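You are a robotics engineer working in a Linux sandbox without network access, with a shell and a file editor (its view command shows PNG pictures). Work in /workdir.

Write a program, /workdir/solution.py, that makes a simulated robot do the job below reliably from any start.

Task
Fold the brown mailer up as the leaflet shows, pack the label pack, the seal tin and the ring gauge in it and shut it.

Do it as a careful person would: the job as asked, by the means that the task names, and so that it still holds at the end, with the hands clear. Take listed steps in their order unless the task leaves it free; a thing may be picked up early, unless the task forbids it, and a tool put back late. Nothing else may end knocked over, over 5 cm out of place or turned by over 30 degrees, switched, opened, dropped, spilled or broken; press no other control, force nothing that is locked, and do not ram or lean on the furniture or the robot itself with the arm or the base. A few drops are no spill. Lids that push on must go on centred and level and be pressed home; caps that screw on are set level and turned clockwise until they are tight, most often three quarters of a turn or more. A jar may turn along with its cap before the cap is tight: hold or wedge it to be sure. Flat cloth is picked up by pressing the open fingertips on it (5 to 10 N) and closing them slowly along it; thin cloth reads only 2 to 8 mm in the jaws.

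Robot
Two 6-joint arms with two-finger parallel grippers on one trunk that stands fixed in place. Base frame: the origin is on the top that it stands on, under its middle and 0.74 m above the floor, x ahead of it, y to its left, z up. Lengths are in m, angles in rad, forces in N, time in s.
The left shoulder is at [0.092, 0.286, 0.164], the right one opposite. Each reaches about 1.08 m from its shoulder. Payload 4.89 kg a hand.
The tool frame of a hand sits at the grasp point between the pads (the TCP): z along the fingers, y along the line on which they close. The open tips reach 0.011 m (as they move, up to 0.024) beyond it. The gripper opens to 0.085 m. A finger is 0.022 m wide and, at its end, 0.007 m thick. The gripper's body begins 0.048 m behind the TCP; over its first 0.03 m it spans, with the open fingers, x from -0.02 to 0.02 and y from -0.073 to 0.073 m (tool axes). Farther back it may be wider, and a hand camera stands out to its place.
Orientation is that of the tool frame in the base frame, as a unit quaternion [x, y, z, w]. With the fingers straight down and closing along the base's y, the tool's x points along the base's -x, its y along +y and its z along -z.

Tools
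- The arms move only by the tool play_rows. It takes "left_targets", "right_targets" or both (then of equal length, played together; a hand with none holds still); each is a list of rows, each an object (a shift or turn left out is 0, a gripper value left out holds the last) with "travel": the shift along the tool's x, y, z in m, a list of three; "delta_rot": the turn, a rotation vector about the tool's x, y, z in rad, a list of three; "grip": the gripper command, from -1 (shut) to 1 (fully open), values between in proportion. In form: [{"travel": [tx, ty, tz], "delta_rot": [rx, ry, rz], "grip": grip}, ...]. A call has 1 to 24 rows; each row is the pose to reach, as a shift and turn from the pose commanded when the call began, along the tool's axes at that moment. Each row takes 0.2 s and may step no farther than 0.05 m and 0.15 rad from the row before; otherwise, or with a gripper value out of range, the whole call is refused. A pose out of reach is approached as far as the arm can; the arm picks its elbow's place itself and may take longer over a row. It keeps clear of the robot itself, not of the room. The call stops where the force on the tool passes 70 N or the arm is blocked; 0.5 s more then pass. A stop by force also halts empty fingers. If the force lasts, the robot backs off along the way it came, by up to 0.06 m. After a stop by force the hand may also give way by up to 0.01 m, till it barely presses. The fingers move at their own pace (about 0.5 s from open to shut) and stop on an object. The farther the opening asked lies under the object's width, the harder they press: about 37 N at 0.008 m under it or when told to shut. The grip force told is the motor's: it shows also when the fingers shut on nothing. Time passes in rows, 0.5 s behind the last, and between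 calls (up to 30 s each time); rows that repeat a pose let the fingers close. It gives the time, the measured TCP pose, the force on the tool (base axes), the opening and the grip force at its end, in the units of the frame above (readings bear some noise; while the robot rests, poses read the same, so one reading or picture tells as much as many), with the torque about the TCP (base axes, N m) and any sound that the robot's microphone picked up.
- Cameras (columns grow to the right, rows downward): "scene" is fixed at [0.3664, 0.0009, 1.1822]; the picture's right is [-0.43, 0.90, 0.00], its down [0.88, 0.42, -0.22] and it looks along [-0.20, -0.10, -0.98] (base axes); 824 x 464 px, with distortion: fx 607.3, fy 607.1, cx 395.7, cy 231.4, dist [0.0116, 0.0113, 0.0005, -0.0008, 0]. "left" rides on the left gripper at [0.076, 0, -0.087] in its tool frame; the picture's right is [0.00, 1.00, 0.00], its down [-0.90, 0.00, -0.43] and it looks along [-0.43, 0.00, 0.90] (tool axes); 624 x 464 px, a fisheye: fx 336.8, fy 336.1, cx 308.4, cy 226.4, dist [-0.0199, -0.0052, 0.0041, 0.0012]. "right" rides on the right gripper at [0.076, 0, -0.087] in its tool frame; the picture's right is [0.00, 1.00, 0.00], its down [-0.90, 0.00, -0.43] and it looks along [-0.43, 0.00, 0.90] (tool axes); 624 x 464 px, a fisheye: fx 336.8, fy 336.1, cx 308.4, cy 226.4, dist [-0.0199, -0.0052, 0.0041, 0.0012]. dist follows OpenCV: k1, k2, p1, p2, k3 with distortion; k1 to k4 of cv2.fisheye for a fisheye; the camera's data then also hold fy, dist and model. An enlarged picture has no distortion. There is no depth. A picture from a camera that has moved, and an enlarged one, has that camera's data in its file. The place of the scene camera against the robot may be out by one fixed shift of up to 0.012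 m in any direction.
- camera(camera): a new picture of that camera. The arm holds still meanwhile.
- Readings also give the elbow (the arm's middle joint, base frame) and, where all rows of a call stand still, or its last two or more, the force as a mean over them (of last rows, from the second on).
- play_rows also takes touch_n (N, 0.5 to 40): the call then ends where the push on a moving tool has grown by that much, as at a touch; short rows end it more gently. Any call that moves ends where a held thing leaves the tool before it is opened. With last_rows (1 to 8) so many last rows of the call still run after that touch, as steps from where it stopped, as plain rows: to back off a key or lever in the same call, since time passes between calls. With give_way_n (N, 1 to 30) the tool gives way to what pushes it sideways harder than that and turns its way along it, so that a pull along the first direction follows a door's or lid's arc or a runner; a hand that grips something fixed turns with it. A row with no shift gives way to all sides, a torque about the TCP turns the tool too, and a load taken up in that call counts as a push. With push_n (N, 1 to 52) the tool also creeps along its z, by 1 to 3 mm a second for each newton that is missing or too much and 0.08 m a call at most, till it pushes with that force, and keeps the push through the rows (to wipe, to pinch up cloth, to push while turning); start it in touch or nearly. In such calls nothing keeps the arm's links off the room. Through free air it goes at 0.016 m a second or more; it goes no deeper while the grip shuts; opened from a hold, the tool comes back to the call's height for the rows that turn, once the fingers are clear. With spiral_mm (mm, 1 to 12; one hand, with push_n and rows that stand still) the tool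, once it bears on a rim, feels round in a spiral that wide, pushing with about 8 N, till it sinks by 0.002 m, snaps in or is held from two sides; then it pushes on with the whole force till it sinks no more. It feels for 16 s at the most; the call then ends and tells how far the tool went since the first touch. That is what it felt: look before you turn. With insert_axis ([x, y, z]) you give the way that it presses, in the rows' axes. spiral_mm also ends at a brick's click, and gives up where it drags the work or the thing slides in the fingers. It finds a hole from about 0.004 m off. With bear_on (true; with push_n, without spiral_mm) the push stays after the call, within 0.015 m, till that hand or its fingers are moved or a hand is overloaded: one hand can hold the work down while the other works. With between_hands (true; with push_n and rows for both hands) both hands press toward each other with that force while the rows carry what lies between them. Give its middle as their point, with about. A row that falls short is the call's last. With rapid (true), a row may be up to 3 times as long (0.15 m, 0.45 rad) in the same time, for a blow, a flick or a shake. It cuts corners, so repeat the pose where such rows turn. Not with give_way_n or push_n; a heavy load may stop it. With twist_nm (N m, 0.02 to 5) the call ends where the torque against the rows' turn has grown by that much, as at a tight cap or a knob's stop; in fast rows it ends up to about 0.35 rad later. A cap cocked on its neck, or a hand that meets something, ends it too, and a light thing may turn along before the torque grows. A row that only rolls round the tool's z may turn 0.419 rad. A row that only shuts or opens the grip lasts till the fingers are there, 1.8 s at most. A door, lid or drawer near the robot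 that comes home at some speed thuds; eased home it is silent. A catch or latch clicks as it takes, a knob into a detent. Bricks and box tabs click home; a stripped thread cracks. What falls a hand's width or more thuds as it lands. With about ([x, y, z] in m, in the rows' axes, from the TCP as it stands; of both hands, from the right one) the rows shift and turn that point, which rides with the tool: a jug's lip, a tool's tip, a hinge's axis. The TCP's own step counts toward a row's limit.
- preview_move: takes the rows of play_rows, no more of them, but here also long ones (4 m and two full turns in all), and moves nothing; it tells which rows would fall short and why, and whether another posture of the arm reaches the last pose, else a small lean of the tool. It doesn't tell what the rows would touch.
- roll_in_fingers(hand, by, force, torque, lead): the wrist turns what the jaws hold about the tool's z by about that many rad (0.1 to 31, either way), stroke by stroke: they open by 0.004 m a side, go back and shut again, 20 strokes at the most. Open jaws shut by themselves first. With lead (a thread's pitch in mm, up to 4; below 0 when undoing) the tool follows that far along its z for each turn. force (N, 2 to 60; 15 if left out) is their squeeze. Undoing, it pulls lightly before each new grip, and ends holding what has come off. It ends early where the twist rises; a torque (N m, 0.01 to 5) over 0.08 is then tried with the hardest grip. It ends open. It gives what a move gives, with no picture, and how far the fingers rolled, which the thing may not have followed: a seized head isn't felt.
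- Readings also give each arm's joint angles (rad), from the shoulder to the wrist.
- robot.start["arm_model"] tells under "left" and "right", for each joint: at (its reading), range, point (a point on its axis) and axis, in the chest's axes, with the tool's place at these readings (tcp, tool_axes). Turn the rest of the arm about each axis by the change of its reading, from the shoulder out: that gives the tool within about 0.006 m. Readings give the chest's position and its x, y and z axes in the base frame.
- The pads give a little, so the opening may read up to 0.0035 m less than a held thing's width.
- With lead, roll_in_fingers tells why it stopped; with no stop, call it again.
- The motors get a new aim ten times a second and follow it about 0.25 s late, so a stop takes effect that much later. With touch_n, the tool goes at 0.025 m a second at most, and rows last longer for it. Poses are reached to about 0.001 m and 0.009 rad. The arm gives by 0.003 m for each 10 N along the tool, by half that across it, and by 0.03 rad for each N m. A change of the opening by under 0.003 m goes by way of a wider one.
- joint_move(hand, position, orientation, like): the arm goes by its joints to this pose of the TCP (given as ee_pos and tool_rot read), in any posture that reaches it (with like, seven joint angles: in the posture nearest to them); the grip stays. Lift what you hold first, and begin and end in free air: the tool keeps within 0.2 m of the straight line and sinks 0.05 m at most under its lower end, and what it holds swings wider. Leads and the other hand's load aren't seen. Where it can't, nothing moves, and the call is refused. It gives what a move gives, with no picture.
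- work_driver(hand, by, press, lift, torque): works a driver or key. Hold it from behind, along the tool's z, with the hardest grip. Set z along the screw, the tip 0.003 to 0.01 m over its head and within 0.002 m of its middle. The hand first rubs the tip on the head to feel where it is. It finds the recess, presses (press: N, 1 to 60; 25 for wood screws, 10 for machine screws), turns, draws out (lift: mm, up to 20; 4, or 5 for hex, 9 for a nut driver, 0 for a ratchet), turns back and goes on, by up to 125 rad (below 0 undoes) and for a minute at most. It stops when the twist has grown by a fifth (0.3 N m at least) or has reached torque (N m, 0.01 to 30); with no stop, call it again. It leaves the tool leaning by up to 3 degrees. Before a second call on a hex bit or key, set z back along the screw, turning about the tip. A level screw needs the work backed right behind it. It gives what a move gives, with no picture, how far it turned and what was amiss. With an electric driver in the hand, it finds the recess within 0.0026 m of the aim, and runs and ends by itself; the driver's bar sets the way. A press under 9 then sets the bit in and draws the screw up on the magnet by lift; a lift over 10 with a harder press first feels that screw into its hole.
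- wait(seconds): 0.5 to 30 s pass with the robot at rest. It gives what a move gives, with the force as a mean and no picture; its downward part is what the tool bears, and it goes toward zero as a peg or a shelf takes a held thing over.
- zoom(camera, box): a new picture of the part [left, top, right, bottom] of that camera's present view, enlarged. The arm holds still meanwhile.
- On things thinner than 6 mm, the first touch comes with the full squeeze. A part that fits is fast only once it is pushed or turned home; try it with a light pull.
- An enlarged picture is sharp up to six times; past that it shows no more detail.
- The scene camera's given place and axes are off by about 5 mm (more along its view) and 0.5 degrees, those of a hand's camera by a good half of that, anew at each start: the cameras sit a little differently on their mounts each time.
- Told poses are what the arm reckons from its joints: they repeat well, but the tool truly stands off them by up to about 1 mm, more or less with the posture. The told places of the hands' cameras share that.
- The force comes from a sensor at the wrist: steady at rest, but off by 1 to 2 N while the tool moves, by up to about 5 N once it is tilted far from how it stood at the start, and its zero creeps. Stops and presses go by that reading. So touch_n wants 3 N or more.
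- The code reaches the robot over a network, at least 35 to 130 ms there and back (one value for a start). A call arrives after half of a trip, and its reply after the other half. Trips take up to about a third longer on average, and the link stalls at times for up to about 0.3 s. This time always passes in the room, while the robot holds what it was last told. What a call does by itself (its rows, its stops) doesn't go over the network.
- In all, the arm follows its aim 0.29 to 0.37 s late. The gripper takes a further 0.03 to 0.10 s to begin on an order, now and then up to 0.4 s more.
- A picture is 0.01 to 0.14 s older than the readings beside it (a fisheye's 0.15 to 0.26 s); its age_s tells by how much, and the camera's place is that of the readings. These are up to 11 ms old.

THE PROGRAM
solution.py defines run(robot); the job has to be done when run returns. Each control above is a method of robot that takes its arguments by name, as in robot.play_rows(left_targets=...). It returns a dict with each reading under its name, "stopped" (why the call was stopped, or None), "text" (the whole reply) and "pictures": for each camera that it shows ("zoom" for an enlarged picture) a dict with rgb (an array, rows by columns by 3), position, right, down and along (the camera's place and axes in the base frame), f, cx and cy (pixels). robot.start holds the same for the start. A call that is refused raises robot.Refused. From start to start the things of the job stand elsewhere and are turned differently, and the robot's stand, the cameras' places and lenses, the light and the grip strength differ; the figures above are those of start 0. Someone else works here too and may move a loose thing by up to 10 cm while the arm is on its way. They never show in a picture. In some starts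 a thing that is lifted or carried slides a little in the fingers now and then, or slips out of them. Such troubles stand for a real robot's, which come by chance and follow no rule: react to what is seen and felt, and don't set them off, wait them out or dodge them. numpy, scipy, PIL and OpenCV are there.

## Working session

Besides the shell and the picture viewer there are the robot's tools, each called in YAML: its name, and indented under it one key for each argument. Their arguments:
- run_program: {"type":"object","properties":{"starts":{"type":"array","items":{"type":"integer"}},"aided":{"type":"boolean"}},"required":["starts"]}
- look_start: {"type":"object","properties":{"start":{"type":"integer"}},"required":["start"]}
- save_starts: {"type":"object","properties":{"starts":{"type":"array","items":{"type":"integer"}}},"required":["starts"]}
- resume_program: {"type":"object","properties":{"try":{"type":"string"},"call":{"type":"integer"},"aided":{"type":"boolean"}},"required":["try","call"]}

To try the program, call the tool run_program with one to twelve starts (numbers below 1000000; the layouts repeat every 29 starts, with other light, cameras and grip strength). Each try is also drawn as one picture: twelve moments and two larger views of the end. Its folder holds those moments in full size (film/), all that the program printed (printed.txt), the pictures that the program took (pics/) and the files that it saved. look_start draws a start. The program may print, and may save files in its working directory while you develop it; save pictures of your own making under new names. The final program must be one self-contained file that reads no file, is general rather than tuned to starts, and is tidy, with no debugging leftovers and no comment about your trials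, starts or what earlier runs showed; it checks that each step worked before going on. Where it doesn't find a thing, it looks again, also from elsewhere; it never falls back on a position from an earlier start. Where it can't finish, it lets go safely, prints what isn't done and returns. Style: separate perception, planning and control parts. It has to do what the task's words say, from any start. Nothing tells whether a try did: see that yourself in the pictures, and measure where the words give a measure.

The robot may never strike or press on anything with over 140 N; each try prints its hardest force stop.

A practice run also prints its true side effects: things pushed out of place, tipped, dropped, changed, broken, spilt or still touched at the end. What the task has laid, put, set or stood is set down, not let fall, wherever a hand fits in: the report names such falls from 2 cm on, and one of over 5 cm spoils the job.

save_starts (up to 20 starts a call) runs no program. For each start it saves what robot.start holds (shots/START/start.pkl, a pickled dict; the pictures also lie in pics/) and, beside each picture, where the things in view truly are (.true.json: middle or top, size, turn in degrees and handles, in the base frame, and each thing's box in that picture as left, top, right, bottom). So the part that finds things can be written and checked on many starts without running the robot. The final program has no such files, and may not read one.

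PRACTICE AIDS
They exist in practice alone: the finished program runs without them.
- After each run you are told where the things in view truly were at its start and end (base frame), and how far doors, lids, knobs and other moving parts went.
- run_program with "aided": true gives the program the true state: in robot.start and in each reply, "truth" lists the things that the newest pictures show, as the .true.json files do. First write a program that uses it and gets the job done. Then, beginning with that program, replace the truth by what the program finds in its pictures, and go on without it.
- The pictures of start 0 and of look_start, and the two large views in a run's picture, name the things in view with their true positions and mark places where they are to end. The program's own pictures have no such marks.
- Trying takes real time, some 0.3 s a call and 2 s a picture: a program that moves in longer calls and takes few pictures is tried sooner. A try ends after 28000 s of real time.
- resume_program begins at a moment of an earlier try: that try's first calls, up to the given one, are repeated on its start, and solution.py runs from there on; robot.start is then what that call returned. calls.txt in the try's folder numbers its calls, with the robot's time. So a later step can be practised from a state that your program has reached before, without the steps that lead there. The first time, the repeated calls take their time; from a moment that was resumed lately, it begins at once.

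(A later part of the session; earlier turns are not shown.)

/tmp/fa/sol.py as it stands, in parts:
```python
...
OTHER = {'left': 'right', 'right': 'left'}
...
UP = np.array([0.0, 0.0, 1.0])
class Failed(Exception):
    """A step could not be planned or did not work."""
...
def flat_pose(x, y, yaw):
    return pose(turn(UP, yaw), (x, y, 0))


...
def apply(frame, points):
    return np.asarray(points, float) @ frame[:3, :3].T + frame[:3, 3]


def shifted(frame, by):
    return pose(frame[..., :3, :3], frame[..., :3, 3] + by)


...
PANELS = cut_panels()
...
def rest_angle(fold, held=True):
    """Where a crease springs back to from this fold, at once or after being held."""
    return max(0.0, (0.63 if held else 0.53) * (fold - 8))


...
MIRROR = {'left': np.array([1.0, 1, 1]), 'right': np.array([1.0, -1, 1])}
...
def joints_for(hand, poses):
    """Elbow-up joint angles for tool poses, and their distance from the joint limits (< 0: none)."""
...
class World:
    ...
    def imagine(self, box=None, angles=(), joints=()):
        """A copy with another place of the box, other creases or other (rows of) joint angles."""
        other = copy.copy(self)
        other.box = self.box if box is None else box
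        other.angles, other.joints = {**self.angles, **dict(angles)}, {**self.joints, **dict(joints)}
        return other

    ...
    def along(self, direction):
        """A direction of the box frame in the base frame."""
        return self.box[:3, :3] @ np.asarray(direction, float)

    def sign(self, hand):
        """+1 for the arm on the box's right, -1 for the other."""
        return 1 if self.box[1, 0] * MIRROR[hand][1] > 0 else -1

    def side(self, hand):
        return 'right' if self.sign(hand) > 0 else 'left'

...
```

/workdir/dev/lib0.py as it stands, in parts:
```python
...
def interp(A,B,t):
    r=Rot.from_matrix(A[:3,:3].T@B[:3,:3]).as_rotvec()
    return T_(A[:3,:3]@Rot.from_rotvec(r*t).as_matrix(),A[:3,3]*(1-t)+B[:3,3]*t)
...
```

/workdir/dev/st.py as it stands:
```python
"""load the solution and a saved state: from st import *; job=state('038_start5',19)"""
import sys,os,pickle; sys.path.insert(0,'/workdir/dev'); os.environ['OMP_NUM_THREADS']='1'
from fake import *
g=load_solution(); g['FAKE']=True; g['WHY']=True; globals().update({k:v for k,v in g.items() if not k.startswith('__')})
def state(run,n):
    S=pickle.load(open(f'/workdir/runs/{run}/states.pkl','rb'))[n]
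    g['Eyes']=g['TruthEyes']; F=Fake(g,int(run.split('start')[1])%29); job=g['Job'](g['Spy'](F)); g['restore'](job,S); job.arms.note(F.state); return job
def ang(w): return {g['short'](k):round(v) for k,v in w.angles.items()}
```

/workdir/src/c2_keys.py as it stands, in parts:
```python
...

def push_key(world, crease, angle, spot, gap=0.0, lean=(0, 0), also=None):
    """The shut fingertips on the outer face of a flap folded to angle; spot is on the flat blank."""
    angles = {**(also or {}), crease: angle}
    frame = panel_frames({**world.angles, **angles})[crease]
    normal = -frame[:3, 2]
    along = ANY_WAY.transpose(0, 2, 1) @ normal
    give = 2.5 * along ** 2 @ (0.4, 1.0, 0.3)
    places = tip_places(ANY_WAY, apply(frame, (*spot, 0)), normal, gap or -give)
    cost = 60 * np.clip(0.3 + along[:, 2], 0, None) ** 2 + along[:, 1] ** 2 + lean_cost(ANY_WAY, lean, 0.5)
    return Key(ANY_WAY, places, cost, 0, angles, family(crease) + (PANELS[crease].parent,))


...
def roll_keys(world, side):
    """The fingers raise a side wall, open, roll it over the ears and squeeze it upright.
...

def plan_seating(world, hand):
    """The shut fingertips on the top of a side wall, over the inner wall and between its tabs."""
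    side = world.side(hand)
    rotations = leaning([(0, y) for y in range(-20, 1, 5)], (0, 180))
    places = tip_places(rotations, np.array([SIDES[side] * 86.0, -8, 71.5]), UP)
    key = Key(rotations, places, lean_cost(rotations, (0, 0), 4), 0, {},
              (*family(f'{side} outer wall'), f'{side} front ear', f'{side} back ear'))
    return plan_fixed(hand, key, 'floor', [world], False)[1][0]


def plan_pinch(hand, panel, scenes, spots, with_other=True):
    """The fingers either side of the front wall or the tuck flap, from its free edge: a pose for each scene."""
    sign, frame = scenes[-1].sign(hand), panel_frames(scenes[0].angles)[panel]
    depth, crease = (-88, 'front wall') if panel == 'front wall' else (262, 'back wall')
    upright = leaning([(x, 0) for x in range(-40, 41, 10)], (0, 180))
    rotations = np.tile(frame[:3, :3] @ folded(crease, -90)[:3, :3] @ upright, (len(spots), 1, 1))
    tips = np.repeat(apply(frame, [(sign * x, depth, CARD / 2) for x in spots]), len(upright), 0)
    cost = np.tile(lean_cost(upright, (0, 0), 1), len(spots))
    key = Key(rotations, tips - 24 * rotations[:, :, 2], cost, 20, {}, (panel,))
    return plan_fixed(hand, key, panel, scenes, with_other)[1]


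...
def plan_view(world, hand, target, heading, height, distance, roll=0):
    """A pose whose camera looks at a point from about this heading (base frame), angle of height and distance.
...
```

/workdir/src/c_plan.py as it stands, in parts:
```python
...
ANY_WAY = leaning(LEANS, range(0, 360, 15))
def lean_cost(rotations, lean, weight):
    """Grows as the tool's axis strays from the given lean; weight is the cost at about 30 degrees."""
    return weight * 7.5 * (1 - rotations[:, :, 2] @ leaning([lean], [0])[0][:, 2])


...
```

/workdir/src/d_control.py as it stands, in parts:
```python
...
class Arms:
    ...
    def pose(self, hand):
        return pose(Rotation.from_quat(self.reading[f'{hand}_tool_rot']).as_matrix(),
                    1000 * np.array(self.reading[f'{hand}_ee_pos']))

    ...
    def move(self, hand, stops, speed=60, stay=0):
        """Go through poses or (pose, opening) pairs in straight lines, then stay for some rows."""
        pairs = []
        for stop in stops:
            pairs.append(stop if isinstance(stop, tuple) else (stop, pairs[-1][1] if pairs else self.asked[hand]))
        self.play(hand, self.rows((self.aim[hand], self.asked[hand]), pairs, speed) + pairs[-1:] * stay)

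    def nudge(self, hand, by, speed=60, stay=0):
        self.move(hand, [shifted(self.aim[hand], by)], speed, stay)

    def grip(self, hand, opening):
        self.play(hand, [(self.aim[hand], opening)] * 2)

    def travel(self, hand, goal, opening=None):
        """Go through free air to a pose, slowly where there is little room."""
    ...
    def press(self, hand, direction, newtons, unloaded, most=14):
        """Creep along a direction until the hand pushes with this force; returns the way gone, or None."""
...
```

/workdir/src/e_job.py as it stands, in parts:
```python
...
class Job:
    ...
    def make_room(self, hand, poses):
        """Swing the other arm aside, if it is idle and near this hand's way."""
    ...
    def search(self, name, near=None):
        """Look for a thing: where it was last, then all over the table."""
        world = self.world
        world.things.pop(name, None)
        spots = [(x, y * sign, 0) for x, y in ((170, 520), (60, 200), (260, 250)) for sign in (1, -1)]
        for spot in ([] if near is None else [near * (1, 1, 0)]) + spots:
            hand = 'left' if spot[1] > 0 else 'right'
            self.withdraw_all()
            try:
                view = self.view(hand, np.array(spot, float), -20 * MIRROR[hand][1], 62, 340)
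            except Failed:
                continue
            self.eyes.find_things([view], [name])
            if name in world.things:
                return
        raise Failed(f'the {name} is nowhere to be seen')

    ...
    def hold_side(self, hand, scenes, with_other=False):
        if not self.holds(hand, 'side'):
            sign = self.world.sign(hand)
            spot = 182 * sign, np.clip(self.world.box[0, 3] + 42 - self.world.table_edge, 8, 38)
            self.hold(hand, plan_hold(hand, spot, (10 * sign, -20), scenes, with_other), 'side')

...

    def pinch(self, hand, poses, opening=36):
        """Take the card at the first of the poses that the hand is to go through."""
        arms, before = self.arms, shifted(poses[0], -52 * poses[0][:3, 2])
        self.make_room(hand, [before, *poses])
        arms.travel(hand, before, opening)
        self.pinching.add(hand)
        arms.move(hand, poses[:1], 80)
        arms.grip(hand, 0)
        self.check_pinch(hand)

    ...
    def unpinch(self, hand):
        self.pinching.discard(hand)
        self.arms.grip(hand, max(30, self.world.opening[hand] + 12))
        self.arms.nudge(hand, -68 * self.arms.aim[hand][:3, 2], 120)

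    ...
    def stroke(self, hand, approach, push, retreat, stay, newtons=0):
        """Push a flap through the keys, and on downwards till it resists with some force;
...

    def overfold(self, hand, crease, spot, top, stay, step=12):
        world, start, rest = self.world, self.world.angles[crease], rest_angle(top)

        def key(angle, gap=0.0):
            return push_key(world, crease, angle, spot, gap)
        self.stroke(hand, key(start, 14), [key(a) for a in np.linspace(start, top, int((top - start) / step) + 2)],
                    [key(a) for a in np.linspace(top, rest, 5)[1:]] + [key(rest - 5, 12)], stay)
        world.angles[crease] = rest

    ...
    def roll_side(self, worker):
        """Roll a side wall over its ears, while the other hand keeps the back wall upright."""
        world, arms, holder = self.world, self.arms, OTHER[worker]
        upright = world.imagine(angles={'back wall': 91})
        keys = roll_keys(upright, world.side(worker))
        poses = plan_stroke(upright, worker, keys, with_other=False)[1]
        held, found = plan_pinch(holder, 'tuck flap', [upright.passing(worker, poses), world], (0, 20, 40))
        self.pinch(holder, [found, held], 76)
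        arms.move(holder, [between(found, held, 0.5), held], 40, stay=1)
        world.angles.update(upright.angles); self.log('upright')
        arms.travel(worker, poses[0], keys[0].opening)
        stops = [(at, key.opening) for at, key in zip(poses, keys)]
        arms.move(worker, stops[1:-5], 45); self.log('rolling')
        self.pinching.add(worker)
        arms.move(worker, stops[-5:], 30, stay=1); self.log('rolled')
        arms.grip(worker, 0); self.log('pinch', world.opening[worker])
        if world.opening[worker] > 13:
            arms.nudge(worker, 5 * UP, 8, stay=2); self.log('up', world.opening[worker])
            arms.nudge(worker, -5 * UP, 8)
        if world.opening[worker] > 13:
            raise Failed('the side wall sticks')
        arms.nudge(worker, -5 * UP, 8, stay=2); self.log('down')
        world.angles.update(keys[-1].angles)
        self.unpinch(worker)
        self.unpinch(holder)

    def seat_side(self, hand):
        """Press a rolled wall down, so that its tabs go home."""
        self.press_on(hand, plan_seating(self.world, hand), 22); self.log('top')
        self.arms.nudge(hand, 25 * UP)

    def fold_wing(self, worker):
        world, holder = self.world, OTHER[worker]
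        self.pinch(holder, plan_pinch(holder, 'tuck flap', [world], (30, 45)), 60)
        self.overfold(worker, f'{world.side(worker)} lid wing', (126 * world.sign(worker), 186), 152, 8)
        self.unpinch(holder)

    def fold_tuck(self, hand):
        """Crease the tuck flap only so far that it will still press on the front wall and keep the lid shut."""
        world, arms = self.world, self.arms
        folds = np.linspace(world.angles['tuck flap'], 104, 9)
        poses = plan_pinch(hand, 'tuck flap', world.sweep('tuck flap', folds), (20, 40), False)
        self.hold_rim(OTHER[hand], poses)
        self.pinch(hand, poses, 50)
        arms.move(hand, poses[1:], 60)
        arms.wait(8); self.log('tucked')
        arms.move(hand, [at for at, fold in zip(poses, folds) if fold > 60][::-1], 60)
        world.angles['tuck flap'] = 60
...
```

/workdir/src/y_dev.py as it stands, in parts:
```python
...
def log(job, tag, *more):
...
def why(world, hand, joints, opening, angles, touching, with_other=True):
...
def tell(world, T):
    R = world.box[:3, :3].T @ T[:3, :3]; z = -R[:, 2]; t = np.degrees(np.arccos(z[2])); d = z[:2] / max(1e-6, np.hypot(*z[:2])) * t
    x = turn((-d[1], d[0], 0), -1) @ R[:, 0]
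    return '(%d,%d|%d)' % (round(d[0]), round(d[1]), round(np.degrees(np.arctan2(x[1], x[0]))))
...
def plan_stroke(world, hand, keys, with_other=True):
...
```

```bash
cd /workdir; cat > dev/e9.py <<'EOF'
from st import *
import time
job=state('038_start5',7); w=job.world
print(ang(w), w.box[:3,3], job.holding and job.holding[0])
g['WHY']=False
def trial(x,y,bw,hand,spotf,step=6):
    ww=w.imagine(flat_pose(x,y,90),{'back wall':bw,'front wall':81,**{n:0 for n in PANELS if 'ear' in n}})
    ww.things={}; ww.table_edge=x+45
    crease=f'{ww.side(hand)} back ear'; s=ww.sign(hand)
    ww.joints[hand]=joints_for(hand,plan_view(ww,hand,apply(ww.box,(0,25,60)),58*MIRROR[hand][1],47,390))[0][0]
    def key(a,gap=0): 
        sx,sy=spotf(a); return push_key(ww,crease,a,(sx*s,sy),gap)
    keys=[key(0,14)._replace(touching=())]+[key(a) for a in np.linspace(0,154,int(154/step)+2)]+[key(a) for a in np.linspace(154,92,5)[1:]]+[key(87,12)]
    try:
        c,p=plan_stroke(ww,hand,keys,False); return '%.0f '%c+' '.join(k for k,_ in itertools.groupby(tell(ww,T) for T in p[::3]))
    except Failed as e: return str(e)[-22:]
for name,f in (('old',lambda a:(130,69)),('hi',lambda a:(np.interp(a,(40,80),(134,130)),np.interp(a,(40,90),(92,69)))),('out',lambda a:(np.interp(a,(40,80),(137,130)),np.interp(a,(40,90),(78,69))))):
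    for x,bw in ((345,71),(314,71),(314,78),(370,68)):
        t=time.time(); print(name,x,bw,trial(x,0,bw,'left',f,10),round(time.time()-t,1))
EOF
cd dev && python3 e9.py
```

```text
{'f': 0, 'fw': 79, 'bw': 72, 'lid': 0, 'tf': 0, 'lfe': -1, 'lbe': -1, 'llw': -1, 'low': 0, 'lwt': -1, 'liw': 1, 'rfe': 90, 'rbe': 93, 'rlw': 1, 'row': 0, 'rwt': 0, 'riw': 0} [380. -39.   0.] right
old 345 71 o room at pose 6 of 23 0.8
old 314 71 o room at pose 6 of 23 0.6
old 314 78 o room at pose 8 of 23 0.7
old 370 68 134 (50,-10|75) (50,-10|45) (30,-10|15) (20,-10|0) 2.5
hi 345 71 111 (70,-20|-165) (70,-10|-150) (50,-10|180) (30,-10|150) (20,-10|150) 1.8
hi 314 71 o room at pose 7 of 23 0.4
hi 314 78 120 (70,-20|-165) (70,-20|-150) (50,-20|180) (30,-20|150) (20,-20|150) 1.9
hi 370 68 94 (70,-10|-165) (70,-10|-150) (50,-10|180) (30,-10|150) (20,-10|150) 2.7
out 345 71 o room at pose 7 of 23 0.3
out 314 71 o room at pose 6 of 23 0.3
out 314 78 133 (20,-10|-165) (30,-10|-165) (40,-10|-150) (30,-20|-165) (10,-20|165) (20,-20|180) 1.2
out 370 68 111 (60,-10|-150) (50,-10|-165) (30,-10|165) (20,-10|150) 1.9
```

```bash
cd /workdir; ls runs | tail -30; ls runs/038_start5 runs/038_start5/film; ls start0/pics
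```

```text
021_start74
022_start6
023_start6
024_start6
025_start6
026_start6
027_start6
028_start6
029_start6
030_start6
031_start6
032_start6
033_start6
034_start6
035_start6
036_start6
037_start6
038_start1
038_start15
038_start16
038_start18
038_start22
038_start23
038_start26
038_start3
038_start5
038_start7
038_start8
038_start9
039_start5
runs/038_start5:
calls.txt
film
film.png
pics
printed.txt
seen.pkl
solution.py
states.pkl

runs/038_start5/film:
00_0s.png
01_37s.png
02_68s.png
03_107s.png
04_135s.png
05_197s.png
06_252s.png
07_359s.png
08_449s.png
09_618s.png
10_730s.png
11_817s.png
000_left.json
000_left.png
000_right.json
000_right.png
000_scene.json
000_scene.png
```

View /workdir/runs/038_start5/film.png

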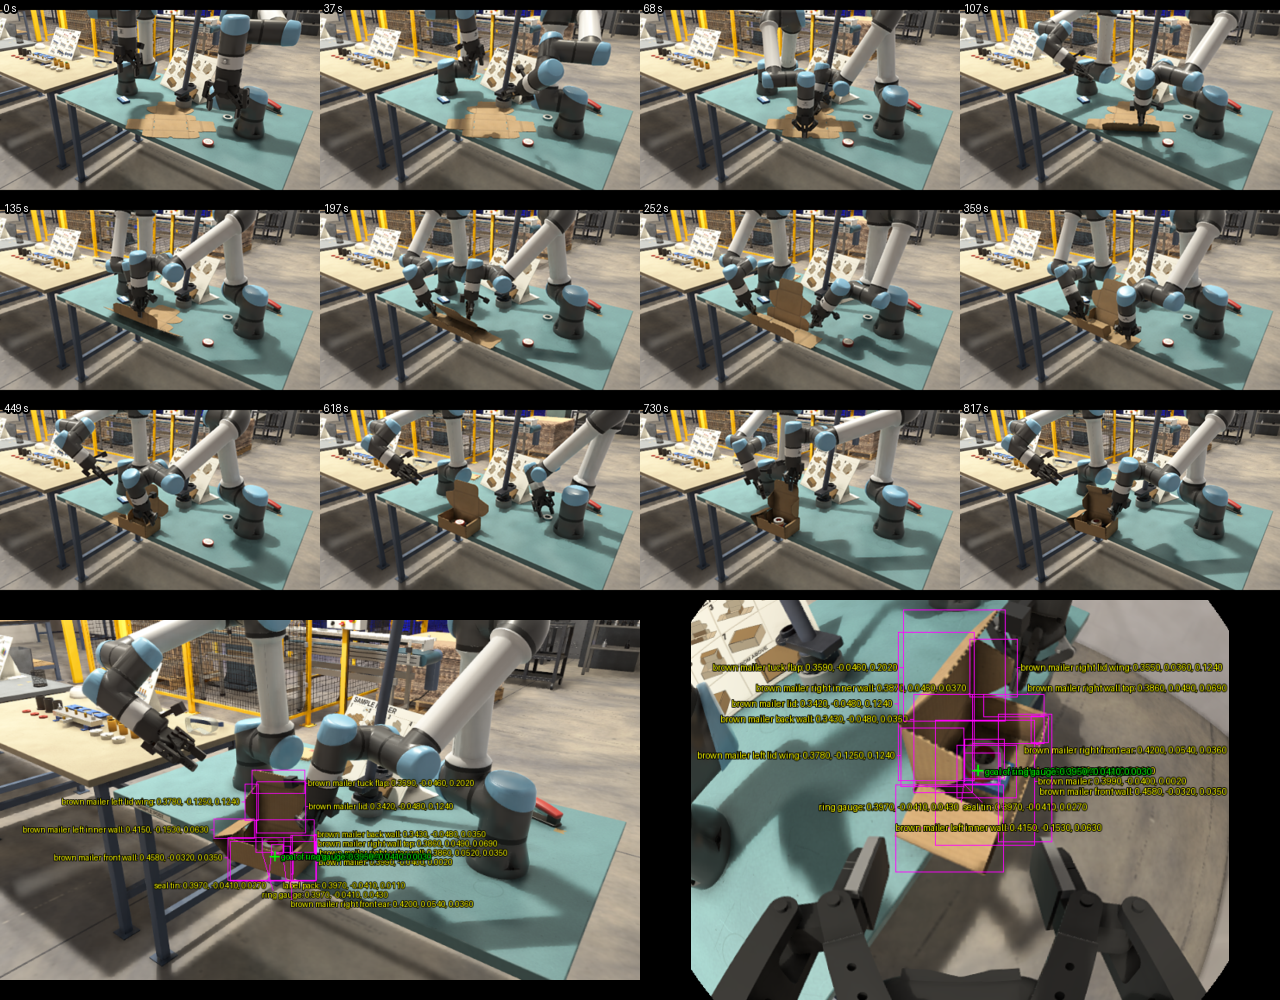

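```bash
cd /workdir; cat > dev/e9.py <<'EOF'
from st import *
import time
job=state('038_start5',7); w=job.world
def world(x,y,bw,hand,yaw=90):
    ww=w.imagine(flat_pose(x,y,yaw),{'back wall':bw,'front wall':81,**{n:0 for n in PANELS if 'ear' in n}})
    ww.things={}; ww.table_edge=x+45
    return ww
for x,y,yaw in ((314,0,90),(314,-40,90),(314,0,80),(314,0,100),(345,0,90)):
  ww=world(x,y,71,'left',yaw); hand='left'; crease=f'{ww.side(hand)} back ear'; s=ww.sign(hand)
  print(x,y,yaw)
  for a in (0,20,35,50,70,100):
    key=push_key(ww,crease,a,(132*s,75))
    T=ww.box@pose(key.rotations,key.places); q,room=joints_for(hand,T); ok=(room>0.04)&(key.cost<30)
    c=why(ww,hand,q[ok],0,{**ww.angles,**key.angles},key.touching,False); m=np.min(list(c.values()),0)
    good=np.flatnonzero(m>0); good=good[np.argsort(key.cost[ok][good]-m[good].clip(0,6))]
    print(' ',a,len(good),' '.join(tell(ww,T[ok][i])+'%.0f'%key.cost[ok][i]+min(c,key=lambda k:c[k][i])+'%.0f'%m[i] for i in good[:7]))
EOF
cd dev && python3 e9.py; grep -h -E "^(==|[0-9]+ [0-9]+s after)" ../runs/038_start{8,18,22,7}/printed.txt | grep -A1 -E "wall|ear" | grep after | cut -c1-90 | head -40
```

```text
314 0 90
  0 18 (0,50|90)1own7 (0,50|75)1own7 (0,50|105)1own7 (0,50|60)2own7 (0,50|120)2own7 (0,50|45)2own7 (0,50|135)2rlw5
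  20 149 (0,50|45)1own7 (0,50|60)1rlw2 (-10,50|60)1rlw2 (-20,50|60)2lid1 (0,50|30)2own1 (60,-20|-165)12row9 (60,-20|180)12row9
  35 321 (60,-20|-150)4riw7 (60,-20|-165)4row13 (60,-20|180)4row13 (60,-20|165)4row14 (60,-20|120)4riw11 (60,-20|150)4row14 (60,-20|135)4row14
  50 552 (40,-10|45)1own11 (40,-10|-135)1own11 (40,-10|-150)1own11 (40,-10|30)1own11 (40,-10|60)1own11 (40,-10|-120)1own11 (40,-10|-165)1own11
  70 695 (30,-10|-165)1rbe13 (30,-10|15)1rbe13 (30,-10|-150)1rbe12 (30,-10|30)1rbe12 (30,0|45)1own9 (30,0|-135)1own9 (30,-10|0)1rbe15
  100 817 (10,-10|165)0rbe10 (10,-10|-15)0rbe10 (10,-10|0)0rbe9 (10,-10|180)0rbe9 (20,-10|165)0rbe15 (20,-10|-15)0rbe15 (20,-10|0)0rbe14
314 -40 90
  0 33 (10,40|-75)1rlw7 (0,50|90)1own6 (0,50|105)1own6 (0,50|75)1own6 (10,50|90)1table7 (10,50|105)1own9 (10,50|75)1table7
  20 185 (0,50|45)1own7 (10,50|45)1rlw8 (10,50|30)2own6 (10,50|105)2rlw5 (10,50|-75)2rlw5 (10,50|-165)2rlw5 (10,50|60)1rlw3
  35 341 (10,50|30)1rlw4 (60,-20|-150)4riw7 (60,-20|-165)4row13 (60,-20|180)4row13 (60,-20|165)4row14 (60,-20|120)4riw11 (60,-20|150)4row14
  50 553 (40,-10|45)1rbe13 (40,-10|-135)1rbe13 (40,-10|-150)1rbe12 (40,-10|30)1rbe12 (30,0|-120)1rbe8 (30,0|60)1rbe8 (40,-10|60)1rbe11
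  70 725 (30,-10|-165)1rbe13 (30,-10|15)1rbe13 (30,-10|-150)1rbe12 (30,-10|30)1rbe12 (30,0|45)1rlw10 (30,0|-135)1rlw10 (30,-10|180)1rbe15
  100 842 (10,-10|-15)0rbe10 (10,-10|165)0rbe10 (10,-10|0)0rbe9 (10,-10|180)0rbe9 (20,-10|-15)0rbe15 (20,-10|165)0rbe15 (20,-10|180)0rbe14
314 0 80
  0 56 (-10,50|90)1own7 (-10,50|75)1own6 (-10,50|105)1own6 (-10,50|60)2own6 (-10,50|120)2own6 (-10,50|135)2lid4 (-10,50|-45)2rlw4
  20 282 (-10,50|60)1rlw2 (60,0|-120)3own3 (60,0|60)3own3 (-20,50|60)2lid1 (70,0|-150)3table3 (60,0|-135)3own3 (60,0|45)3own3
  35 452 (50,0|60)1own6 (50,0|-120)1own6 (50,0|45)1own6 (50,0|-135)1own6 (60,0|60)2own8 (60,0|-120)2own8 (60,0|45)2table8
  50 636 (40,0|45)1rlw6 (40,0|-135)1rlw6 (40,0|-150)1rlw7 (40,0|30)1rlw7 (40,0|60)1rlw11 (40,0|-120)1rlw11 (40,0|-165)1own13
  70 788 (30,-10|15)1rbe13 (30,-10|-165)1rbe13 (30,-10|-150)1rbe12 (30,-10|30)1rbe12 (30,0|45)1rlw10 (30,0|-135)1rlw10 (30,-10|0)1rbe15
  100 875 (10,-10|165)0rbe10 (10,-10|-15)0rbe10 (10,-10|0)0rbe9 (10,-10|180)0rbe9 (20,-10|165)0rbe15 (20,-10|-15)0rbe15 (20,-10|180)0rbe14
314 0 100
  0 39 (10,40|-75)1own6 (10,40|30)2own6 (10,50|90)1own5 (10,50|105)1own5 (10,50|75)1own5 (10,50|60)2own5 (10,50|45)2own5
  20 67 (10,50|45)1own6 (10,50|30)2own6 (10,50|105)2rlw5 (10,50|-75)2rlw5 (0,50|45)1own4 (10,50|60)1rlw3 (10,50|90)1rlw2
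  35 233 (10,50|30)1rlw4 (60,-30|180)7own7 (60,-30|165)7own7 (60,-30|120)7own7 (60,-30|150)7own7 (60,-30|135)7own8 (60,-30|-165)6riw5
  50 419 (60,-30|-165)2riw8 (40,-20|-150)3own6 (40,-20|30)3own6 (40,-20|-135)3own6 (40,-20|45)3own6 (50,-30|45)3riw11 (50,-30|-135)3riw11
  70 574 (30,-10|-165)1own10 (30,-10|15)1own10 (30,-10|-150)1own10 (30,-10|30)1own10 (30,-10|0)1own10 (30,-10|180)1own10 (30,-10|-135)1own10
  100 719 (10,-10|165)0rbe10 (10,-10|-15)0rbe10 (10,-10|180)0rbe9 (10,-10|0)0rbe9 (20,-10|-15)0rbe15 (20,-10|165)0rbe15 (20,-10|0)0rbe14
345 0 90
  0 25 (0,50|90)1own8 (0,50|75)1own8 (0,50|105)1own8 (0,50|60)2own8 (0,50|120)2own8 (0,50|45)2own8 (0,50|-150)2rlw5
  20 221 (0,50|45)1rlw8 (0,50|60)1rlw2 (-10,50|60)1rlw2 (-20,50|60)2lid1 (0,50|30)2own1 (60,-10|-135)7own5 (60,-10|45)7own5
  35 384 (60,-10|45)2riw9 (60,-10|-135)2riw9 (60,-10|-150)2own10 (60,-10|-165)2own10 (60,-10|180)3own10 (50,-10|-135)3own12 (50,-10|45)3own12
  50 580 (40,-10|-135)1rbe13 (40,-10|45)1rbe13 (40,-10|-150)1rbe12 (40,-10|30)1rbe12 (30,0|-120)1rbe8 (30,0|60)1rbe8 (40,-10|60)1rbe11
  70 726 (30,-10|15)1rbe13 (30,-10|-165)1rbe13 (30,-10|-150)1rbe12 (30,-10|30)1rbe12 (30,0|-135)1rlw10 (30,0|45)1rlw10 (30,-10|180)1rbe15
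  100 839 (10,-10|-15)0rbe10 (10,-10|165)0rbe10 (10,-10|0)0rbe9 (10,-10|180)0rbe9 (20,-10|165)0rbe15 (20,-10|-15)0rbe15 (20,-10|180)0rbe14
93 161s after F [-1,2,-1] [0,1,0] fw=63
117 212s after F [0,7,24] [-1,1,-1] bw=28
133 260s after F [1,5,26] [-1,1,-1] bw=80 lid=0 lbe=-1 rbe=-1 rlw=-1
147 296s after F [0,4,26] [-1,1,-1] fw=85 lfe=-1 rfe=-1
155 322s after F [0,2,25] [-1,1,-1] lbe=92
162 347s after F [0,2,25] [-1,1,-1] lfe=90
176 364s after F [-1,-1,0] [0,7,27] 
54 99s after F [1,1,0] [-2,-1,1] fw=64
78 153s after F [0,2,-1] [0,6,27] low=0
96 205s after F [1,2,0] [0,4,26] bw=82 lid=0 lbe=-1 llw=-5 rbe=-1
110 240s after F [0,2,0] [1,3,26] fw=85 lfe=-1 rfe=-1
120 273s after F [1,2,0] [1,3,26] rbe=90
127 298s after F [1,2,0] [1,2,26] rfe=90
141 315s after F [1,9,27] [-1,-1,0] 
53 105s after F [2,-1,-2] [-1,1,0] fw=64
76 160s after F [2,0,-2] [0,6,28] low=0
92 206s after F [2,0,-1] [0,5,27] bw=81 lid=0 lbe=-1 llw=-4 rbe=-1
106 243s after F [2,0,-1] [1,3,27] fw=85 lfe=-1 rfe=-1
133 286s after F [2,0,-2] [-2,7,31] 
53 96s after F [0,-2,0] [-1,1,-1] fw=64
77 147s after F [-1,-2,0] [-1,7,27] bw=28
95 200s after F [-1,-1,0] [-1,4,26] bw=81 lid=0 lbe=-1 llw=-1 rbe=-1
109 236s after F [-1,-2,0] [0,4,26] fw=85 lfe=-1 rfe=-1
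118 268s after F [-1,-2,0] [0,3,26] rbe=90
125 293s after F [-1,-2,0] [0,2,25] rfe=90
139 331s after F [0,4,25] [-1,1,-1] lbe=94
146 354s after F [0,3,26] [-1,1,-1] lfe=91
167 394s after F [-1,-2,0] [-1,1,-1] fw=85 row=26
188 444s after F [-2,-2,0] [0,1,0] rwt=76 riw=103
203 478s after F [-1,-2,0] [-1,1,-1] low=26
225 528s after F [-1,-2,0] [-1,1,-1] fw=85 lwt=77 liw=102
```

```bash
cd /workdir; python3 - <<'EOF'
import re
s=open('src/c2_keys.py').read()
s=s.replace('''def push_key(world, crease, angle, spot, gap=0.0, lean=(0, 0), also=None):
    """The shut fingertips on the outer face of a flap folded to angle; spot is on the flat blank."""
    angles = {**(also or {}), crease: angle}
''','''def push_key(world, crease, angle, spot, gap=0.0):
    """The shut fingertips on the outer face of a flap folded to angle; spot is on the flat blank.
    They should point at the face, but behind a back ear there may only be room to hook round its end."""
    angles = {crease: angle}
''')
s=s.replace('''    cost = 60 * np.clip(0.3 + along[:, 2], 0, None) ** 2 + along[:, 1] ** 2 + lean_cost(ANY_WAY, lean, 0.5)
''','''    weight = 15 if 'back ear' in crease and angle < 45 else 60
    cost = weight * np.clip(0.3 + along[:, 2], 0, None) ** 2 + along[:, 1] ** 2 + lean_cost(ANY_WAY, (0, 0), 0.5)
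''')
open('src/c2_keys.py','w').write(s)
EOF
dev/B; cat > dev/e9.py <<'EOF'
from st import *
import time
job=state('038_start5',7); w=job.world
g['WHY']=False
def trial(x,y,bw,hand,spotf,step=6,yaw=90):
    ww=w.imagine(flat_pose(x,y,yaw),{'back wall':bw,'front wall':81,**{n:0 for n in PANELS if 'ear' in n}})
    ww.things={}; ww.table_edge=x+45
    crease=f'{ww.side(hand)} back ear'; s=ww.sign(hand)
    ww.joints[hand]=joints_for(hand,plan_view(ww,hand,apply(ww.box,(0,25,60)),58*MIRROR[hand][1],47,390))[0][0]
    def key(a,gap=0): 
        sx,sy=spotf(a); return push_key(ww,crease,a,(sx*s,sy),gap)
    keys=[key(0,14)._replace(touching=())]+[key(a) for a in np.linspace(0,154,int(154/step)+2)]+[key(a) for a in np.linspace(154,92,5)[1:]]+[key(87,12)]
    try:
        c,p=plan_stroke(ww,hand,keys,False); return '%.0f '%c+' '.join(k for k,_ in itertools.groupby(tell(ww,T) for T in p[::3]))
    except Failed as e: return str(e)[-22:]
for name,f in (('old',lambda a:(130,69)),('mid',lambda a:(131,np.interp(a,(40,90),(80,69))))):
    for x,y,bw in ((345,0,71),(314,0,71),(314,40,68),(314,-40,68),(370,0,66),(370,40,66)):
        t=time.time(); print(name,x,y,bw,trial(x,y,bw,'left',f,12),round(time.time()-t,1))
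EOF
cd dev && python3 e9.py
```

```text
old 345 0 71 o room at pose 5 of 20 0.6
old 314 0 71 o room at pose 5 of 20 0.5
old 314 40 68 o room at pose 4 of 20 0.5
old 314 -40 68 o room at pose 5 of 20 0.5
old 370 0 66 o room at pose 2 of 20 0.5
old 370 40 66 o room at pose 1 of 20 0.5
mid 345 0 71 53 (50,-20|-150) (40,-20|-165) (20,-20|165) 2.2
mid 314 0 71 60 (50,-20|-120) (40,-20|-135) (20,-20|-165) 2.0
mid 314 40 68 63 (50,-30|-165) (50,-20|-150) (40,-20|-165) (20,-20|165) 1.8
mid 314 -40 68 61 (50,-20|-135) (40,-20|-150) (20,-20|180) 2.0
mid 370 0 66 50 (50,-20|-135) (50,-10|-135) (40,-10|-150) (20,-10|180) 2.1
mid 370 40 66 49 (50,-20|-135) (50,-10|-135) (40,-10|-150) (20,-10|180) 2.0
```

```bash
cd /workdir; python3 - <<'EOF'
s=open('src/e_job.py').read()
s=s.replace('''    def overfold(self, hand, crease, spot, top, stay, step=12):
        world, start, rest = self.world, self.world.angles[crease], rest_angle(top)

        def key(angle, gap=0.0):
            return push_key(world, crease, angle, spot, gap)
        self.stroke(hand, key(start, 14), [key(a) for a in np.linspace(start, top, int((top - start) / step) + 2)],
''','''    def overfold(self, hand, crease, spot, top, stay):
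        """Fold a small flap far over, pushing at spot(angle), so that it springs back to a right angle."""
        world, start, rest = self.world, self.world.angles[crease], rest_angle(top)

        def key(angle, gap=0.0):
            return push_key(world, crease, angle, spot(angle), gap)
        self.stroke(hand, key(start, 14), [key(a) for a in np.linspace(start, top, int((top - start) / 12) + 2)],
''')
s=s.replace('''        world = self.world
        self.hold_side(OTHER[worker], [world])
        self.overfold(worker, f'{world.side(worker)} {end} ear',
                      (130 * world.sign(worker), 69 if end == 'back' else -69), 154, 6, 6 if end == 'back' else 12)
''','''        """The push ends low on the ear, where it bends the ear's wall out least."""
        world, y = self.world, 1 if end == 'back' else -1
        self.hold_side(OTHER[worker], [world])
        self.overfold(worker, f'{world.side(worker)} {end} ear',
                      lambda angle: (131 * world.sign(worker), y * np.interp(angle, (40, 90), (80, 69))), 154, 6)
''')
s=s.replace('''(126 * world.sign(worker), 186), 152, 8)''','''lambda _: (126 * world.sign(worker), 186), 152, 8)''')
open('src/e_job.py','w').write(s)
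EOF
dev/B; (dev/FA > /tmp/fa_all.txt 2>&1 &) ; sleep 2; dev/R 038_start5 10; grep -E "^==" runs/038_start5/printed.txt
```

```text
call 168
== 0 folding the front wall 28
== 1 folding the back wall 55
== 2 folding the back wall 79
== 3 folding the front wall 96
== 4 sliding the mailer 109
== 5 folding the right back ear 109
== 6 folding the right front ear 119
== 7 folding the left back ear 126
== 8 folding the left front ear 140
== 9 folding the right outer wall 153
== 10 locking the right outer wall 168
== 11 folding the left outer wall 189
== 12 locking the left outer wall 204
== 13 packing the label pack 224
== 14 packing the seal tin 244
== 15 packing the ring gauge 264
== 16 folding the right lid wing 286
== 17 folding the left lid wing 305
== 18 folding the tuck flap 321
== 19 folding the lid 339
```

resume_program:
  try: "runs/038_start5"
  call: 168
  aided: true

```text
start 5: the program ran to its end; ended at 508 s after 53 calls; force stops 0; side effects: none; picture: runs/040_start5/film.png
truly, at the start (base frame, m): brown mailer middle [0.254, 0.073, 0.002], turned 124.0 degrees; label pack middle [0.186, -0.335, 0.008], turned 70.0 degrees; brown mailer inside top [0.251, 0.071, 0.003], turned 124.0 degrees; seal tin middle [0.29, 0.308, 0.008], turned -51.0 degrees; ring gauge middle [-0.001, 0.285, 0.008], turned -124.0 degrees; brown mailer left front ear middle [0.392, 0.028, 0.002], turned to -0.0 degrees (shut 90.0, open 0.0); brown mailer left inner wall middle [0.367, -0.092, 0.002], turned to 0.0 degrees (shut 90.0, open 0.0); brown mailer left wall top middle [0.347, -0.062, 0.002], turned to 0.0 degrees (shut 90.0, open 0.0); brown mailer left outer wall middle [0.326, -0.032, 0.002], turned to -0.0 degrees (shut 90.0, open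 0.0); brown mailer front wall middle [0.328, 0.124, 0.002], turned to 0.0 degrees (shut 90.0, open 0.0); brown mailer left back ear middle [0.246, -0.072, 0.002], turned to 0.0 degrees (shut 90.0, open 0.0); brown mailer right front ear middle [0.263, 0.218, 0.002], turned to -0.0 degrees (shut 90.0, open 0.0); brown mailer back wall middle [0.18, 0.023, 0.002], turned to -0.0 degrees (shut 90.0, open 0.0)
truly, at the end (base frame, m): brown mailer middle [0.376, -0.04, 0.002], turned 90.0 degrees; label pack middle [0.186, -0.335, 0.008], turned 70.0 degrees; brown mailer inside top [0.372, -0.04, 0.003], turned 90.0 degrees; seal tin middle [0.29, 0.308, 0.008], turned -51.0 degrees; ring gauge middle [-0.001, 0.285, 0.008], turned -124.0 degrees; brown mailer right lid wing middle [0.304, 0.067, 0.123], turned to 1.1 degrees (shut 90.0, open 0.0); brown mailer right wall top middle [0.376, 0.05, 0.07], turned to 69.6 degrees (shut 90.0, open 0.0); brown mailer left lid wing middle [0.302, -0.146, 0.122], turned to -1.0 degrees (shut 90.0, open 0.0); brown mailer right front ear middle [0.411, 0.05, 0.036], turned to 89.5 degrees (shut 90.0, open 0.0); brown mailer left front ear middle [0.41, -0.127, 0.036], turned to 96.6 degrees (shut 90.0, open 0.0); brown mailer right outer wall middle [0.376, 0.054, 0.035], turned to 89.8 degrees (shut 90.0, open 0.0); brown mailer right inner wall middle [0.376, 0.046, 0.038], turned to 109.0 degrees (shut 90.0, open 0.0); brown mailer tuck flap middle [0.292, -0.039, 0.206], turned to 0.1 degrees (shut 90.0, open 0.0); brown mailer right back ear middle [0.34, 0.051, 0.037], turned to 89.5 degrees (shut 90.0, open 0.0); brown mailer left inner wall middle [0.375, -0.24, 0.002], turned to 0.5 degrees (shut 90.0, open 0.0);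 brown mailer left wall top middle [0.375, -0.204, 0.002], turned to -0.4 degrees (shut 90.0, open 0.0)
truly, parts that move: brown mailer left front ear turns from 90 (shut) to 0 (open) degrees: -0 at the start, -0 to 96.8 on the way, 96.6 at the end; brown mailer left inner wall turns from 90 (shut) to 0 (open) degrees: 0 at the start, 0 to 0.5 on the way, 0.5 at the end; brown mailer left wall top turns from 90 (shut) to 0 (open) degrees: 0 at the start, -0.6 to 0 on the way, -0.4 at the end; brown mailer left outer wall turns from 90 (shut) to 0 (open) degrees: -0 at the start, -0 to -0 on the way, -0 at the end; brown mailer front wall turns from 90 (shut) to 0 (open) degrees: 0 at the start, 0 to 84.4 on the way, 84.3 at the end; brown mailer left back ear turns from 90 (shut) to 0 (open) degrees: 0 at the start, 0 to 96.7 on the way, 96.7 at the end; brown mailer right front ear turns from 90 (shut) to 0 (open) degrees: -0 at the start, -0 to 90.5 on the way, 89.5 at the end; brown mailer back wall turns from 90 (shut) to 0 (open) degrees: -0 at the start, -0 to 90.7 on the way, 82.4 at the end
  places [355. -40.] [355. -40.]
== 10 locking the right outer wall 168
173 420s upright F [-1,4,1] [-1,1,0] fw=84 bw=90 lfe=97 lbe=97 rfe=90 rbe=92 row=26
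176 433s rolling F [0,3,2] [-2,0,1] row=90 rwt=92 riw=12 box [ 0 -2  2] 0 0
177 436s rolled F [0,1,-3] [-1,0,2] lid=2 rbe=90 rwt=71 riw=103 box [ 2 -1  3] 0 1
178 442s pinch 9.2 F [0,2,-1] [-1,0,1] rwt=69 riw=111 box [ 0 -1  3] 0 1
179 444s down F [-1,2,5] [-1,0,1] 
195 472s top F [2,5,19] [-1,-1,0] bw=82
205 486s top F [3,5,20] [-1,-1,1] 
215 501s top F [3,5,21] [-1,-1,1] riw=109
221 508s after F [-1,4,1] [-1,-1,1] 
Giving up: locking the right outer wall did not work. Not done: fold the mailer up; pack the label pack; pack the seal tin; pack the ring gauge; shut the mailer
BRIEF 10:ltrowx4 last 10 locking the right outer wall
```

```bash
cd /workdir; for r in 033 034 035; do echo "--- $r"; grep -n -i -E "click|wt=|roll|top" runs/${r}_start6/printed.txt | cut -c1-200 | head -24; done; for s in 1 5 7 9 16 23 26; do echo "--- 38_$s"; grep -E "click|wt=|rolled|pinch " runs/038_start$s/printed.txt | cut -c1-150| head -12; done
```

```text
--- 033
1:==  roll1 107
5:7 311s step F [1,0,0] [-1,0,1] row=36 rwt=2 riw=2
6:8 312s step F [1,0,0] [-1,0,0] row=45 rwt=4 riw=4
7:9 314s step F [1,0,0] [-1,0,0] row=54 rwt=6 riw=6
8:11 320s step F [1,1,3] [-3,1,3] rfe=91 row=88 rwt=98 riw=20
9:  # 12 play_rows stopped in row 2 (left hand): the held thing left the tool; the commanded pose is now the measured one
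12:15 324s step F [-2,0,11] [3,0,-1] rbe=90 rwt=73 riw=99 box [ 1 -1  2] 1 0
14:  # 17 play_rows heard: click, click
15:17 332s down F [0,1,15] [0,1,0] rwt=81 riw=99
22:==  roll2 139
26:40 377s step F [1,0,0] [-1,1,0] low=36 lwt=2 liw=2
27:41 378s step F [1,0,0] [-2,1,0] low=45 lwt=4 liw=3
28:42 380s step F [1,0,0] [-1,1,0] low=52 lwt=7 liw=7
29:44 386s step F [1,0,0] [-2,-1,3] low=88 lwt=98 liw=19
32:47 389s step F [-2,0,0] [6,1,13] lwt=75 liw=96
33:48 390s pinch 9.1 F [-1,0,0] [0,1,12] lwt=72 liw=109
34:  # 49 play_rows heard: click, click
35:49 392s down F [-1,0,0] [-1,3,16] lwt=81 liw=99
--- 034
1:==  roll2 139
2:3 369s pinch 2.9 F [0,0,0] [0,0,0] fw=89 bw=91 lfe=90 lbe=88 low=26 rfe=90 rbe=90 row=90 rwt=81 riw=98
5:8 377s step F [1,0,0] [-2,0,0] low=36 lwt=2 liw=2
6:9 378s step F [1,1,0] [-2,1,0] low=44 lwt=4 liw=4
7:10 380s step F [1,0,0] [-2,1,0] low=53 lwt=7 liw=6
8:12 386s step F [0,0,0] [-1,0,2] lbe=89 low=89 lwt=98 liw=19
9:  # 13 play_rows stopped in row 2 (right hand): the held thing left the tool; the commanded pose is now the measured one
12:16 390s step F [-2,0,0] [2,2,12] lwt=70 liw=105
15:21 395s open F [0,0,0] [-1,0,0] lwt=76 liw=103
37:  # 74 play_rows stopped in row 8 (left hand): the held thing left the tool; the commanded pose is now the measured one
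44:105 565s over F [1,1,0] [-2,0,-1] tf=2 llw=154 lwt=79 liw=101 box [ 1 -3  2] 0 0
54:  # 129 play_rows heard: click, click
55:129 652s guided F [-1,6,-3] [-1,-7,2] lid=1 tf=72 lwt=80 liw=99 box [167 -90 103] 22 71
--- 035
1:==  roll2 139
2:3 369s pinch 2.9 F [0,0,0] [0,0,0] fw=89 bw=91 lfe=90 lbe=88 low=26 rfe=90 rbe=90 row=90 rwt=81 riw=98
5:8 377s step F [0,0,0] [-1,1,0] low=36 lwt=2 liw=2
6:9 378s step F [1,0,0] [-2,1,0] low=45 lwt=4 liw=3
7:10 379s step F [1,0,0] [-2,1,0] low=53 lwt=7 liw=6
8:12 385s step F [1,0,0] [-2,-1,3] lbe=89 low=88 lwt=99 liw=20
11:15 388s step F [-2,0,0] [6,0,12] lwt=74 liw=99
12:16 389s pinch 9.1 F [0,0,0] [1,0,12] lwt=70 liw=110
14:20 393s open F [0,0,0] [-1,0,0] lwt=76 liw=103
15:  # 25 play_rows heard: click, click
16:26 401s top F [0,0,0] [0,2,17] lwt=84 liw=95
32:  # 50 play_rows stopped in row 10 (left hand): the held thing left the tool; the commanded pose is now the measured one
--- 38_1
178 412s rolling F [1,1,1] [0,-1,1] low=90 lwt=93 liw=10 box [ 2 -2  2] 0 0
179 414s rolled F [-1,1,2] [1,0,8] lbe=90 lwt=70 liw=106 box [-1 -3  2] 0 0
181 416s pinch 9.1 F [0,0,1] [0,-1,0] liw=110 box [ 0 -2  2] 0 0
193 434s top F [-1,1,-2] [0,0,14] lid=6 tf=-5 lwt=61 liw=119 box [ 0 11  2] 0 0
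--- 38_5
176 433s rolling F [0,2,2] [-2,0,0] row=90 rwt=91 riw=11
177 436s rolled F [-10,6,29] [-2,0,1] rbe=90 rwt=81 riw=87 box [-1 -2  2] 0 0
178 437s pinch 17.5 F [-9,7,29] [-2,0,0] rwt=78 riw=91 box [ 0 -2  2] 0 0
189 456s after F [-2,4,0] [-1,0,0] rwt=75 riw=104
204 490s after F [-2,4,1] [-1,-1,0] bw=83 low=26 rwt=77 riw=103
212 513s rolling F [3,0,3] [-1,0,3] fw=84 low=90 lwt=91 liw=12 box [ 0 -2  2] 0 0
213 516s rolled F [-1,1,-1] [10,3,28] lfe=89 lbe=90 lwt=83 liw=84 box [-1 -2  2] 0 0
214 517s pinch 19.2 F [-2,0,-1] [10,3,29]  box [-1 -2  2] 0 0
224 532s after F [-2,4,1] [-1,0,1] lwt=70 liw=109
305 699s after F [-1,4,1] [-1,0,1] lfe=88 low=51 lwt=48 rlw=92
312 726s over F [3,1,0] [-2,0,0] bw=87 llw=155 lwt=50 box [ 0 -5  2] 0 0
  # 327 play_rows heard: click, click
--- 38_7
175 420s rolling F [-1,-1,2] [0,0,0] row=90 rwt=93 riw=10 box [-1 -2  2] 0 0
176 423s rolled F [-13,3,21] [4,-1,-1] rwt=88 riw=78 box [ 1 -3  2] 0 0
177 424s pinch 20.3 F [-12,2,21] [5,-1,-1] rwt=85 riw=81 box [ 1 -3  2] 0 0
188 444s after F [-2,-2,0] [0,1,0] rwt=76 riw=103
208 491s upright F [0,0,1] [-1,1,-1] bw=89 lid=2 rwt=78 riw=101 box [-1 -2  2] 0 0
212 505s rolling F [1,0,1] [-1,-1,2] low=90 lwt=93 liw=10 box [ 1 -2  2] 1 0
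213 507s rolled F [-4,-1,-1] [8,1,17] lbe=90 lwt=83 liw=85 box [-2 -3  2] 0 0
214 508s pinch 20.0 F [-4,0,0] [8,1,17]  box [-2 -3  2] 0 0
225 528s after F [-1,-2,0] [-1,1,-1] fw=85 lwt=77 liw=102
  # 331 play_rows heard: click, click
338 784s tucked F [1,4,25] [-8,-1,6] lid=2 tf=103 rwt=81 riw=99
  # 347 play_rows heard: click, click | stopped in row 23 (right hand): the force on the tool passed its limit at 74 N (the readings are from after th
--- 38_9
202 483s rolling F [-1,0,2] [-1,0,2] row=90 rwt=92 riw=10
203 486s rolled F [-10,6,30] [-1,0,0] rfe=89 rbe=90 rwt=79 riw=90
  # 204 play_rows heard: click, click
204 488s pinch 9.6 F [-2,2,23] [-1,0,1] rwt=81 riw=99 box [ 0 -2  2] 0 0
240 569s rolling F [0,0,1] [0,-1,1] low=90 lwt=93 liw=10 box [ 2 -1  2] 1 0
241 571s rolled F [-3,0,0] [11,3,22] lfe=89 lbe=90 lwt=82 liw=86 box [ 0 -2  2] 0 0
242 572s pinch 19.1 F [-3,0,0] [11,3,22]  box [ 0 -2  2] 0 0
253 592s after F [-1,0,-1] [-1,1,0] lwt=70 liw=109
--- 38_16
230 526s rolling F [3,0,4] [-2,-1,2] bw=84 tf=5 low=90 lwt=90 liw=15 box [  7 -19   4] 0 2
231 529s rolled F [-2,-1,-2] [11,3,24] lwt=83 liw=85 box [  0 -20   2] 0 0
232 530s pinch 19.3 F [-2,-1,-2] [10,3,24]  box [  0 -20   2] 0 0
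243 550s after F [1,0,-1] [-3,0,1] tf=1 lwt=69 liw=109
249 569s tipped F [0,1,0] [1,2,-1] low=86 lwt=57 liw=79 box [40  0 79] 0 55
258 585s after F [0,0,-1] [-3,-1,0] fw=84 lfe=88 lbe=86 low=51 lwt=49 liw=61 row=27
267 611s rolling F [1,-1,3] [-2,0,0] row=90 rwt=90 riw=13 box [-2 -2  2] 0 0
268 614s rolled F [-11,2,24] [2,-1,-1] rfe=89 rbe=90 rwt=87 riw=79 box [ 0 -3  2] 0 0
269 615s pinch 20.9 F [-11,2,24] [3,-1,-1]  box [ 0 -3  2] 0 0
280 634s after F [0,-1,-1] [-3,0,1] low=49 rwt=70 riw=109
355 800s over F [2,-1,-1] [-2,0,-1] bw=87 tf=3 rfe=88 rlw=156 row=51 rwt=49 riw=65 box [ 0 -7  2] 0 0
381 860s after F [1,0,-1] [-3,0,1] tf=1 llw=97 low=44 rwt=47 riw=63
--- 38_23
200 458s rolling F [1,0,0] [-1,0,1] low=90 lwt=92 liw=11
201 461s rolled F [2,0,3] [-2,1,7] lwt=69 liw=106 box [-1 -3  2] 0 0
202 467s pinch 9.2 F [0,0,0] [-1,1,15] lwt=72 liw=109 box [ 0 -3  2] 0 0
--- 38_26
190 452s rolling F [1,1,2] [-2,0,1] row=90 rwt=93 riw=10 box [ 0 -3  2] 0 0
191 454s rolled F [-9,5,22] [0,0,0] rbe=89 rwt=81 riw=87 box [ 1 -4  2] 0 0
  # 192 play_rows heard: click, click
192 456s pinch 9.2 F [-4,4,21] [0,0,0] riw=100 box [ 0 -3  2] 0 0
228 536s rolling F [2,1,4] [0,0,2] low=90 lwt=93 liw=11 box [ 1 -3  2] 0 0
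  # 229 play_rows heard: click, click
229 538s rolled F [-1,0,2] [1,-1,0] lfe=90 lbe=90 lwt=81 liw=100 box [ 0 -4  2] 0 0
230 540s pinch 9.2 F [-1,0,3] [1,0,1]  box [ 0 -4  2] 0 0
```

```bash
cd /workdir; python3 - <<'EOF'
s=open('src/e_job.py').read()
a=s.index("        arms.grip(worker, 0); self.log('pinch'"); b=s.index("    def fold_wing(")
s=s[:a]+'''        world.angles.update(keys[-1].angles)
        self.drive_home(worker)
        self.unpinch(holder)

    def drive_home(self, hand):
        """Squeeze a rolled wall, which brings its tabs over the slots, and press it down till they click."""
        arms, clicks, unloaded = self.arms, self.arms.clicks, np.zeros(3)
        arms.grip(hand, 0); self.log('pinch', self.world.opening[hand])
        if self.world.opening[hand] > 13:
            arms.nudge(hand, 5 * UP, 8, stay=2); self.log('up', self.world.opening[hand])
        if self.world.opening[hand] > 13:
            raise Failed('the side wall sticks')
        for newtons in (20, 28, 36):
            if arms.clicks < clicks + 2:
                arms.press(hand, -UP, newtons, unloaded, 20); self.log('down')
        self.unpinch(hand)

    def seat_side(self, hand):
        """Take a wall that is rolled but not locked once more."""
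        keys = roll_keys(self.world, self.world.side(hand))[-1:]
        at = plan_stroke(self.world, hand, keys, with_other=False)[1][0]
        self.straddle(hand, [at], 30)
        self.drive_home(hand)

'''+s[b:]
s=s.replace('''    def pinch(self, hand, poses, opening=36):
        """Take the card at the first of the poses that the hand is to go through."""
        arms, before = self.arms, shifted(poses[0], -52 * poses[0][:3, 2])
        self.make_room(hand, [before, *poses])
        arms.travel(hand, before, opening)
        self.pinching.add(hand)
        arms.move(hand, poses[:1], 80)
        arms.grip(hand, 0)
''','''    def straddle(self, hand, poses, opening):
        """Bring the open fingers to the first of the poses that the hand is to go through."""
        before = shifted(poses[0], -58 * poses[0][:3, 2])
        self.make_room(hand, [before, *poses])
        self.arms.travel(hand, before, opening)
        self.pinching.add(hand)
        self.arms.move(hand, poses[:1], 80)

    def pinch(self, hand, poses, opening=36):
        self.straddle(hand, poses, opening)
        self.arms.grip(hand, 0)
''')
open('src/e_job.py','w').write(s)
s=open('src/c2_keys.py').read()
a=s.index("def plan_seating("); b=s.index("def plan_pinch(")
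s=s[:a]+s[b:]
open('src/c2_keys.py','w').write(s)
EOF
cat /tmp/fa_all.txt; dev/R 038_start5 10
```

```text
call 168
```

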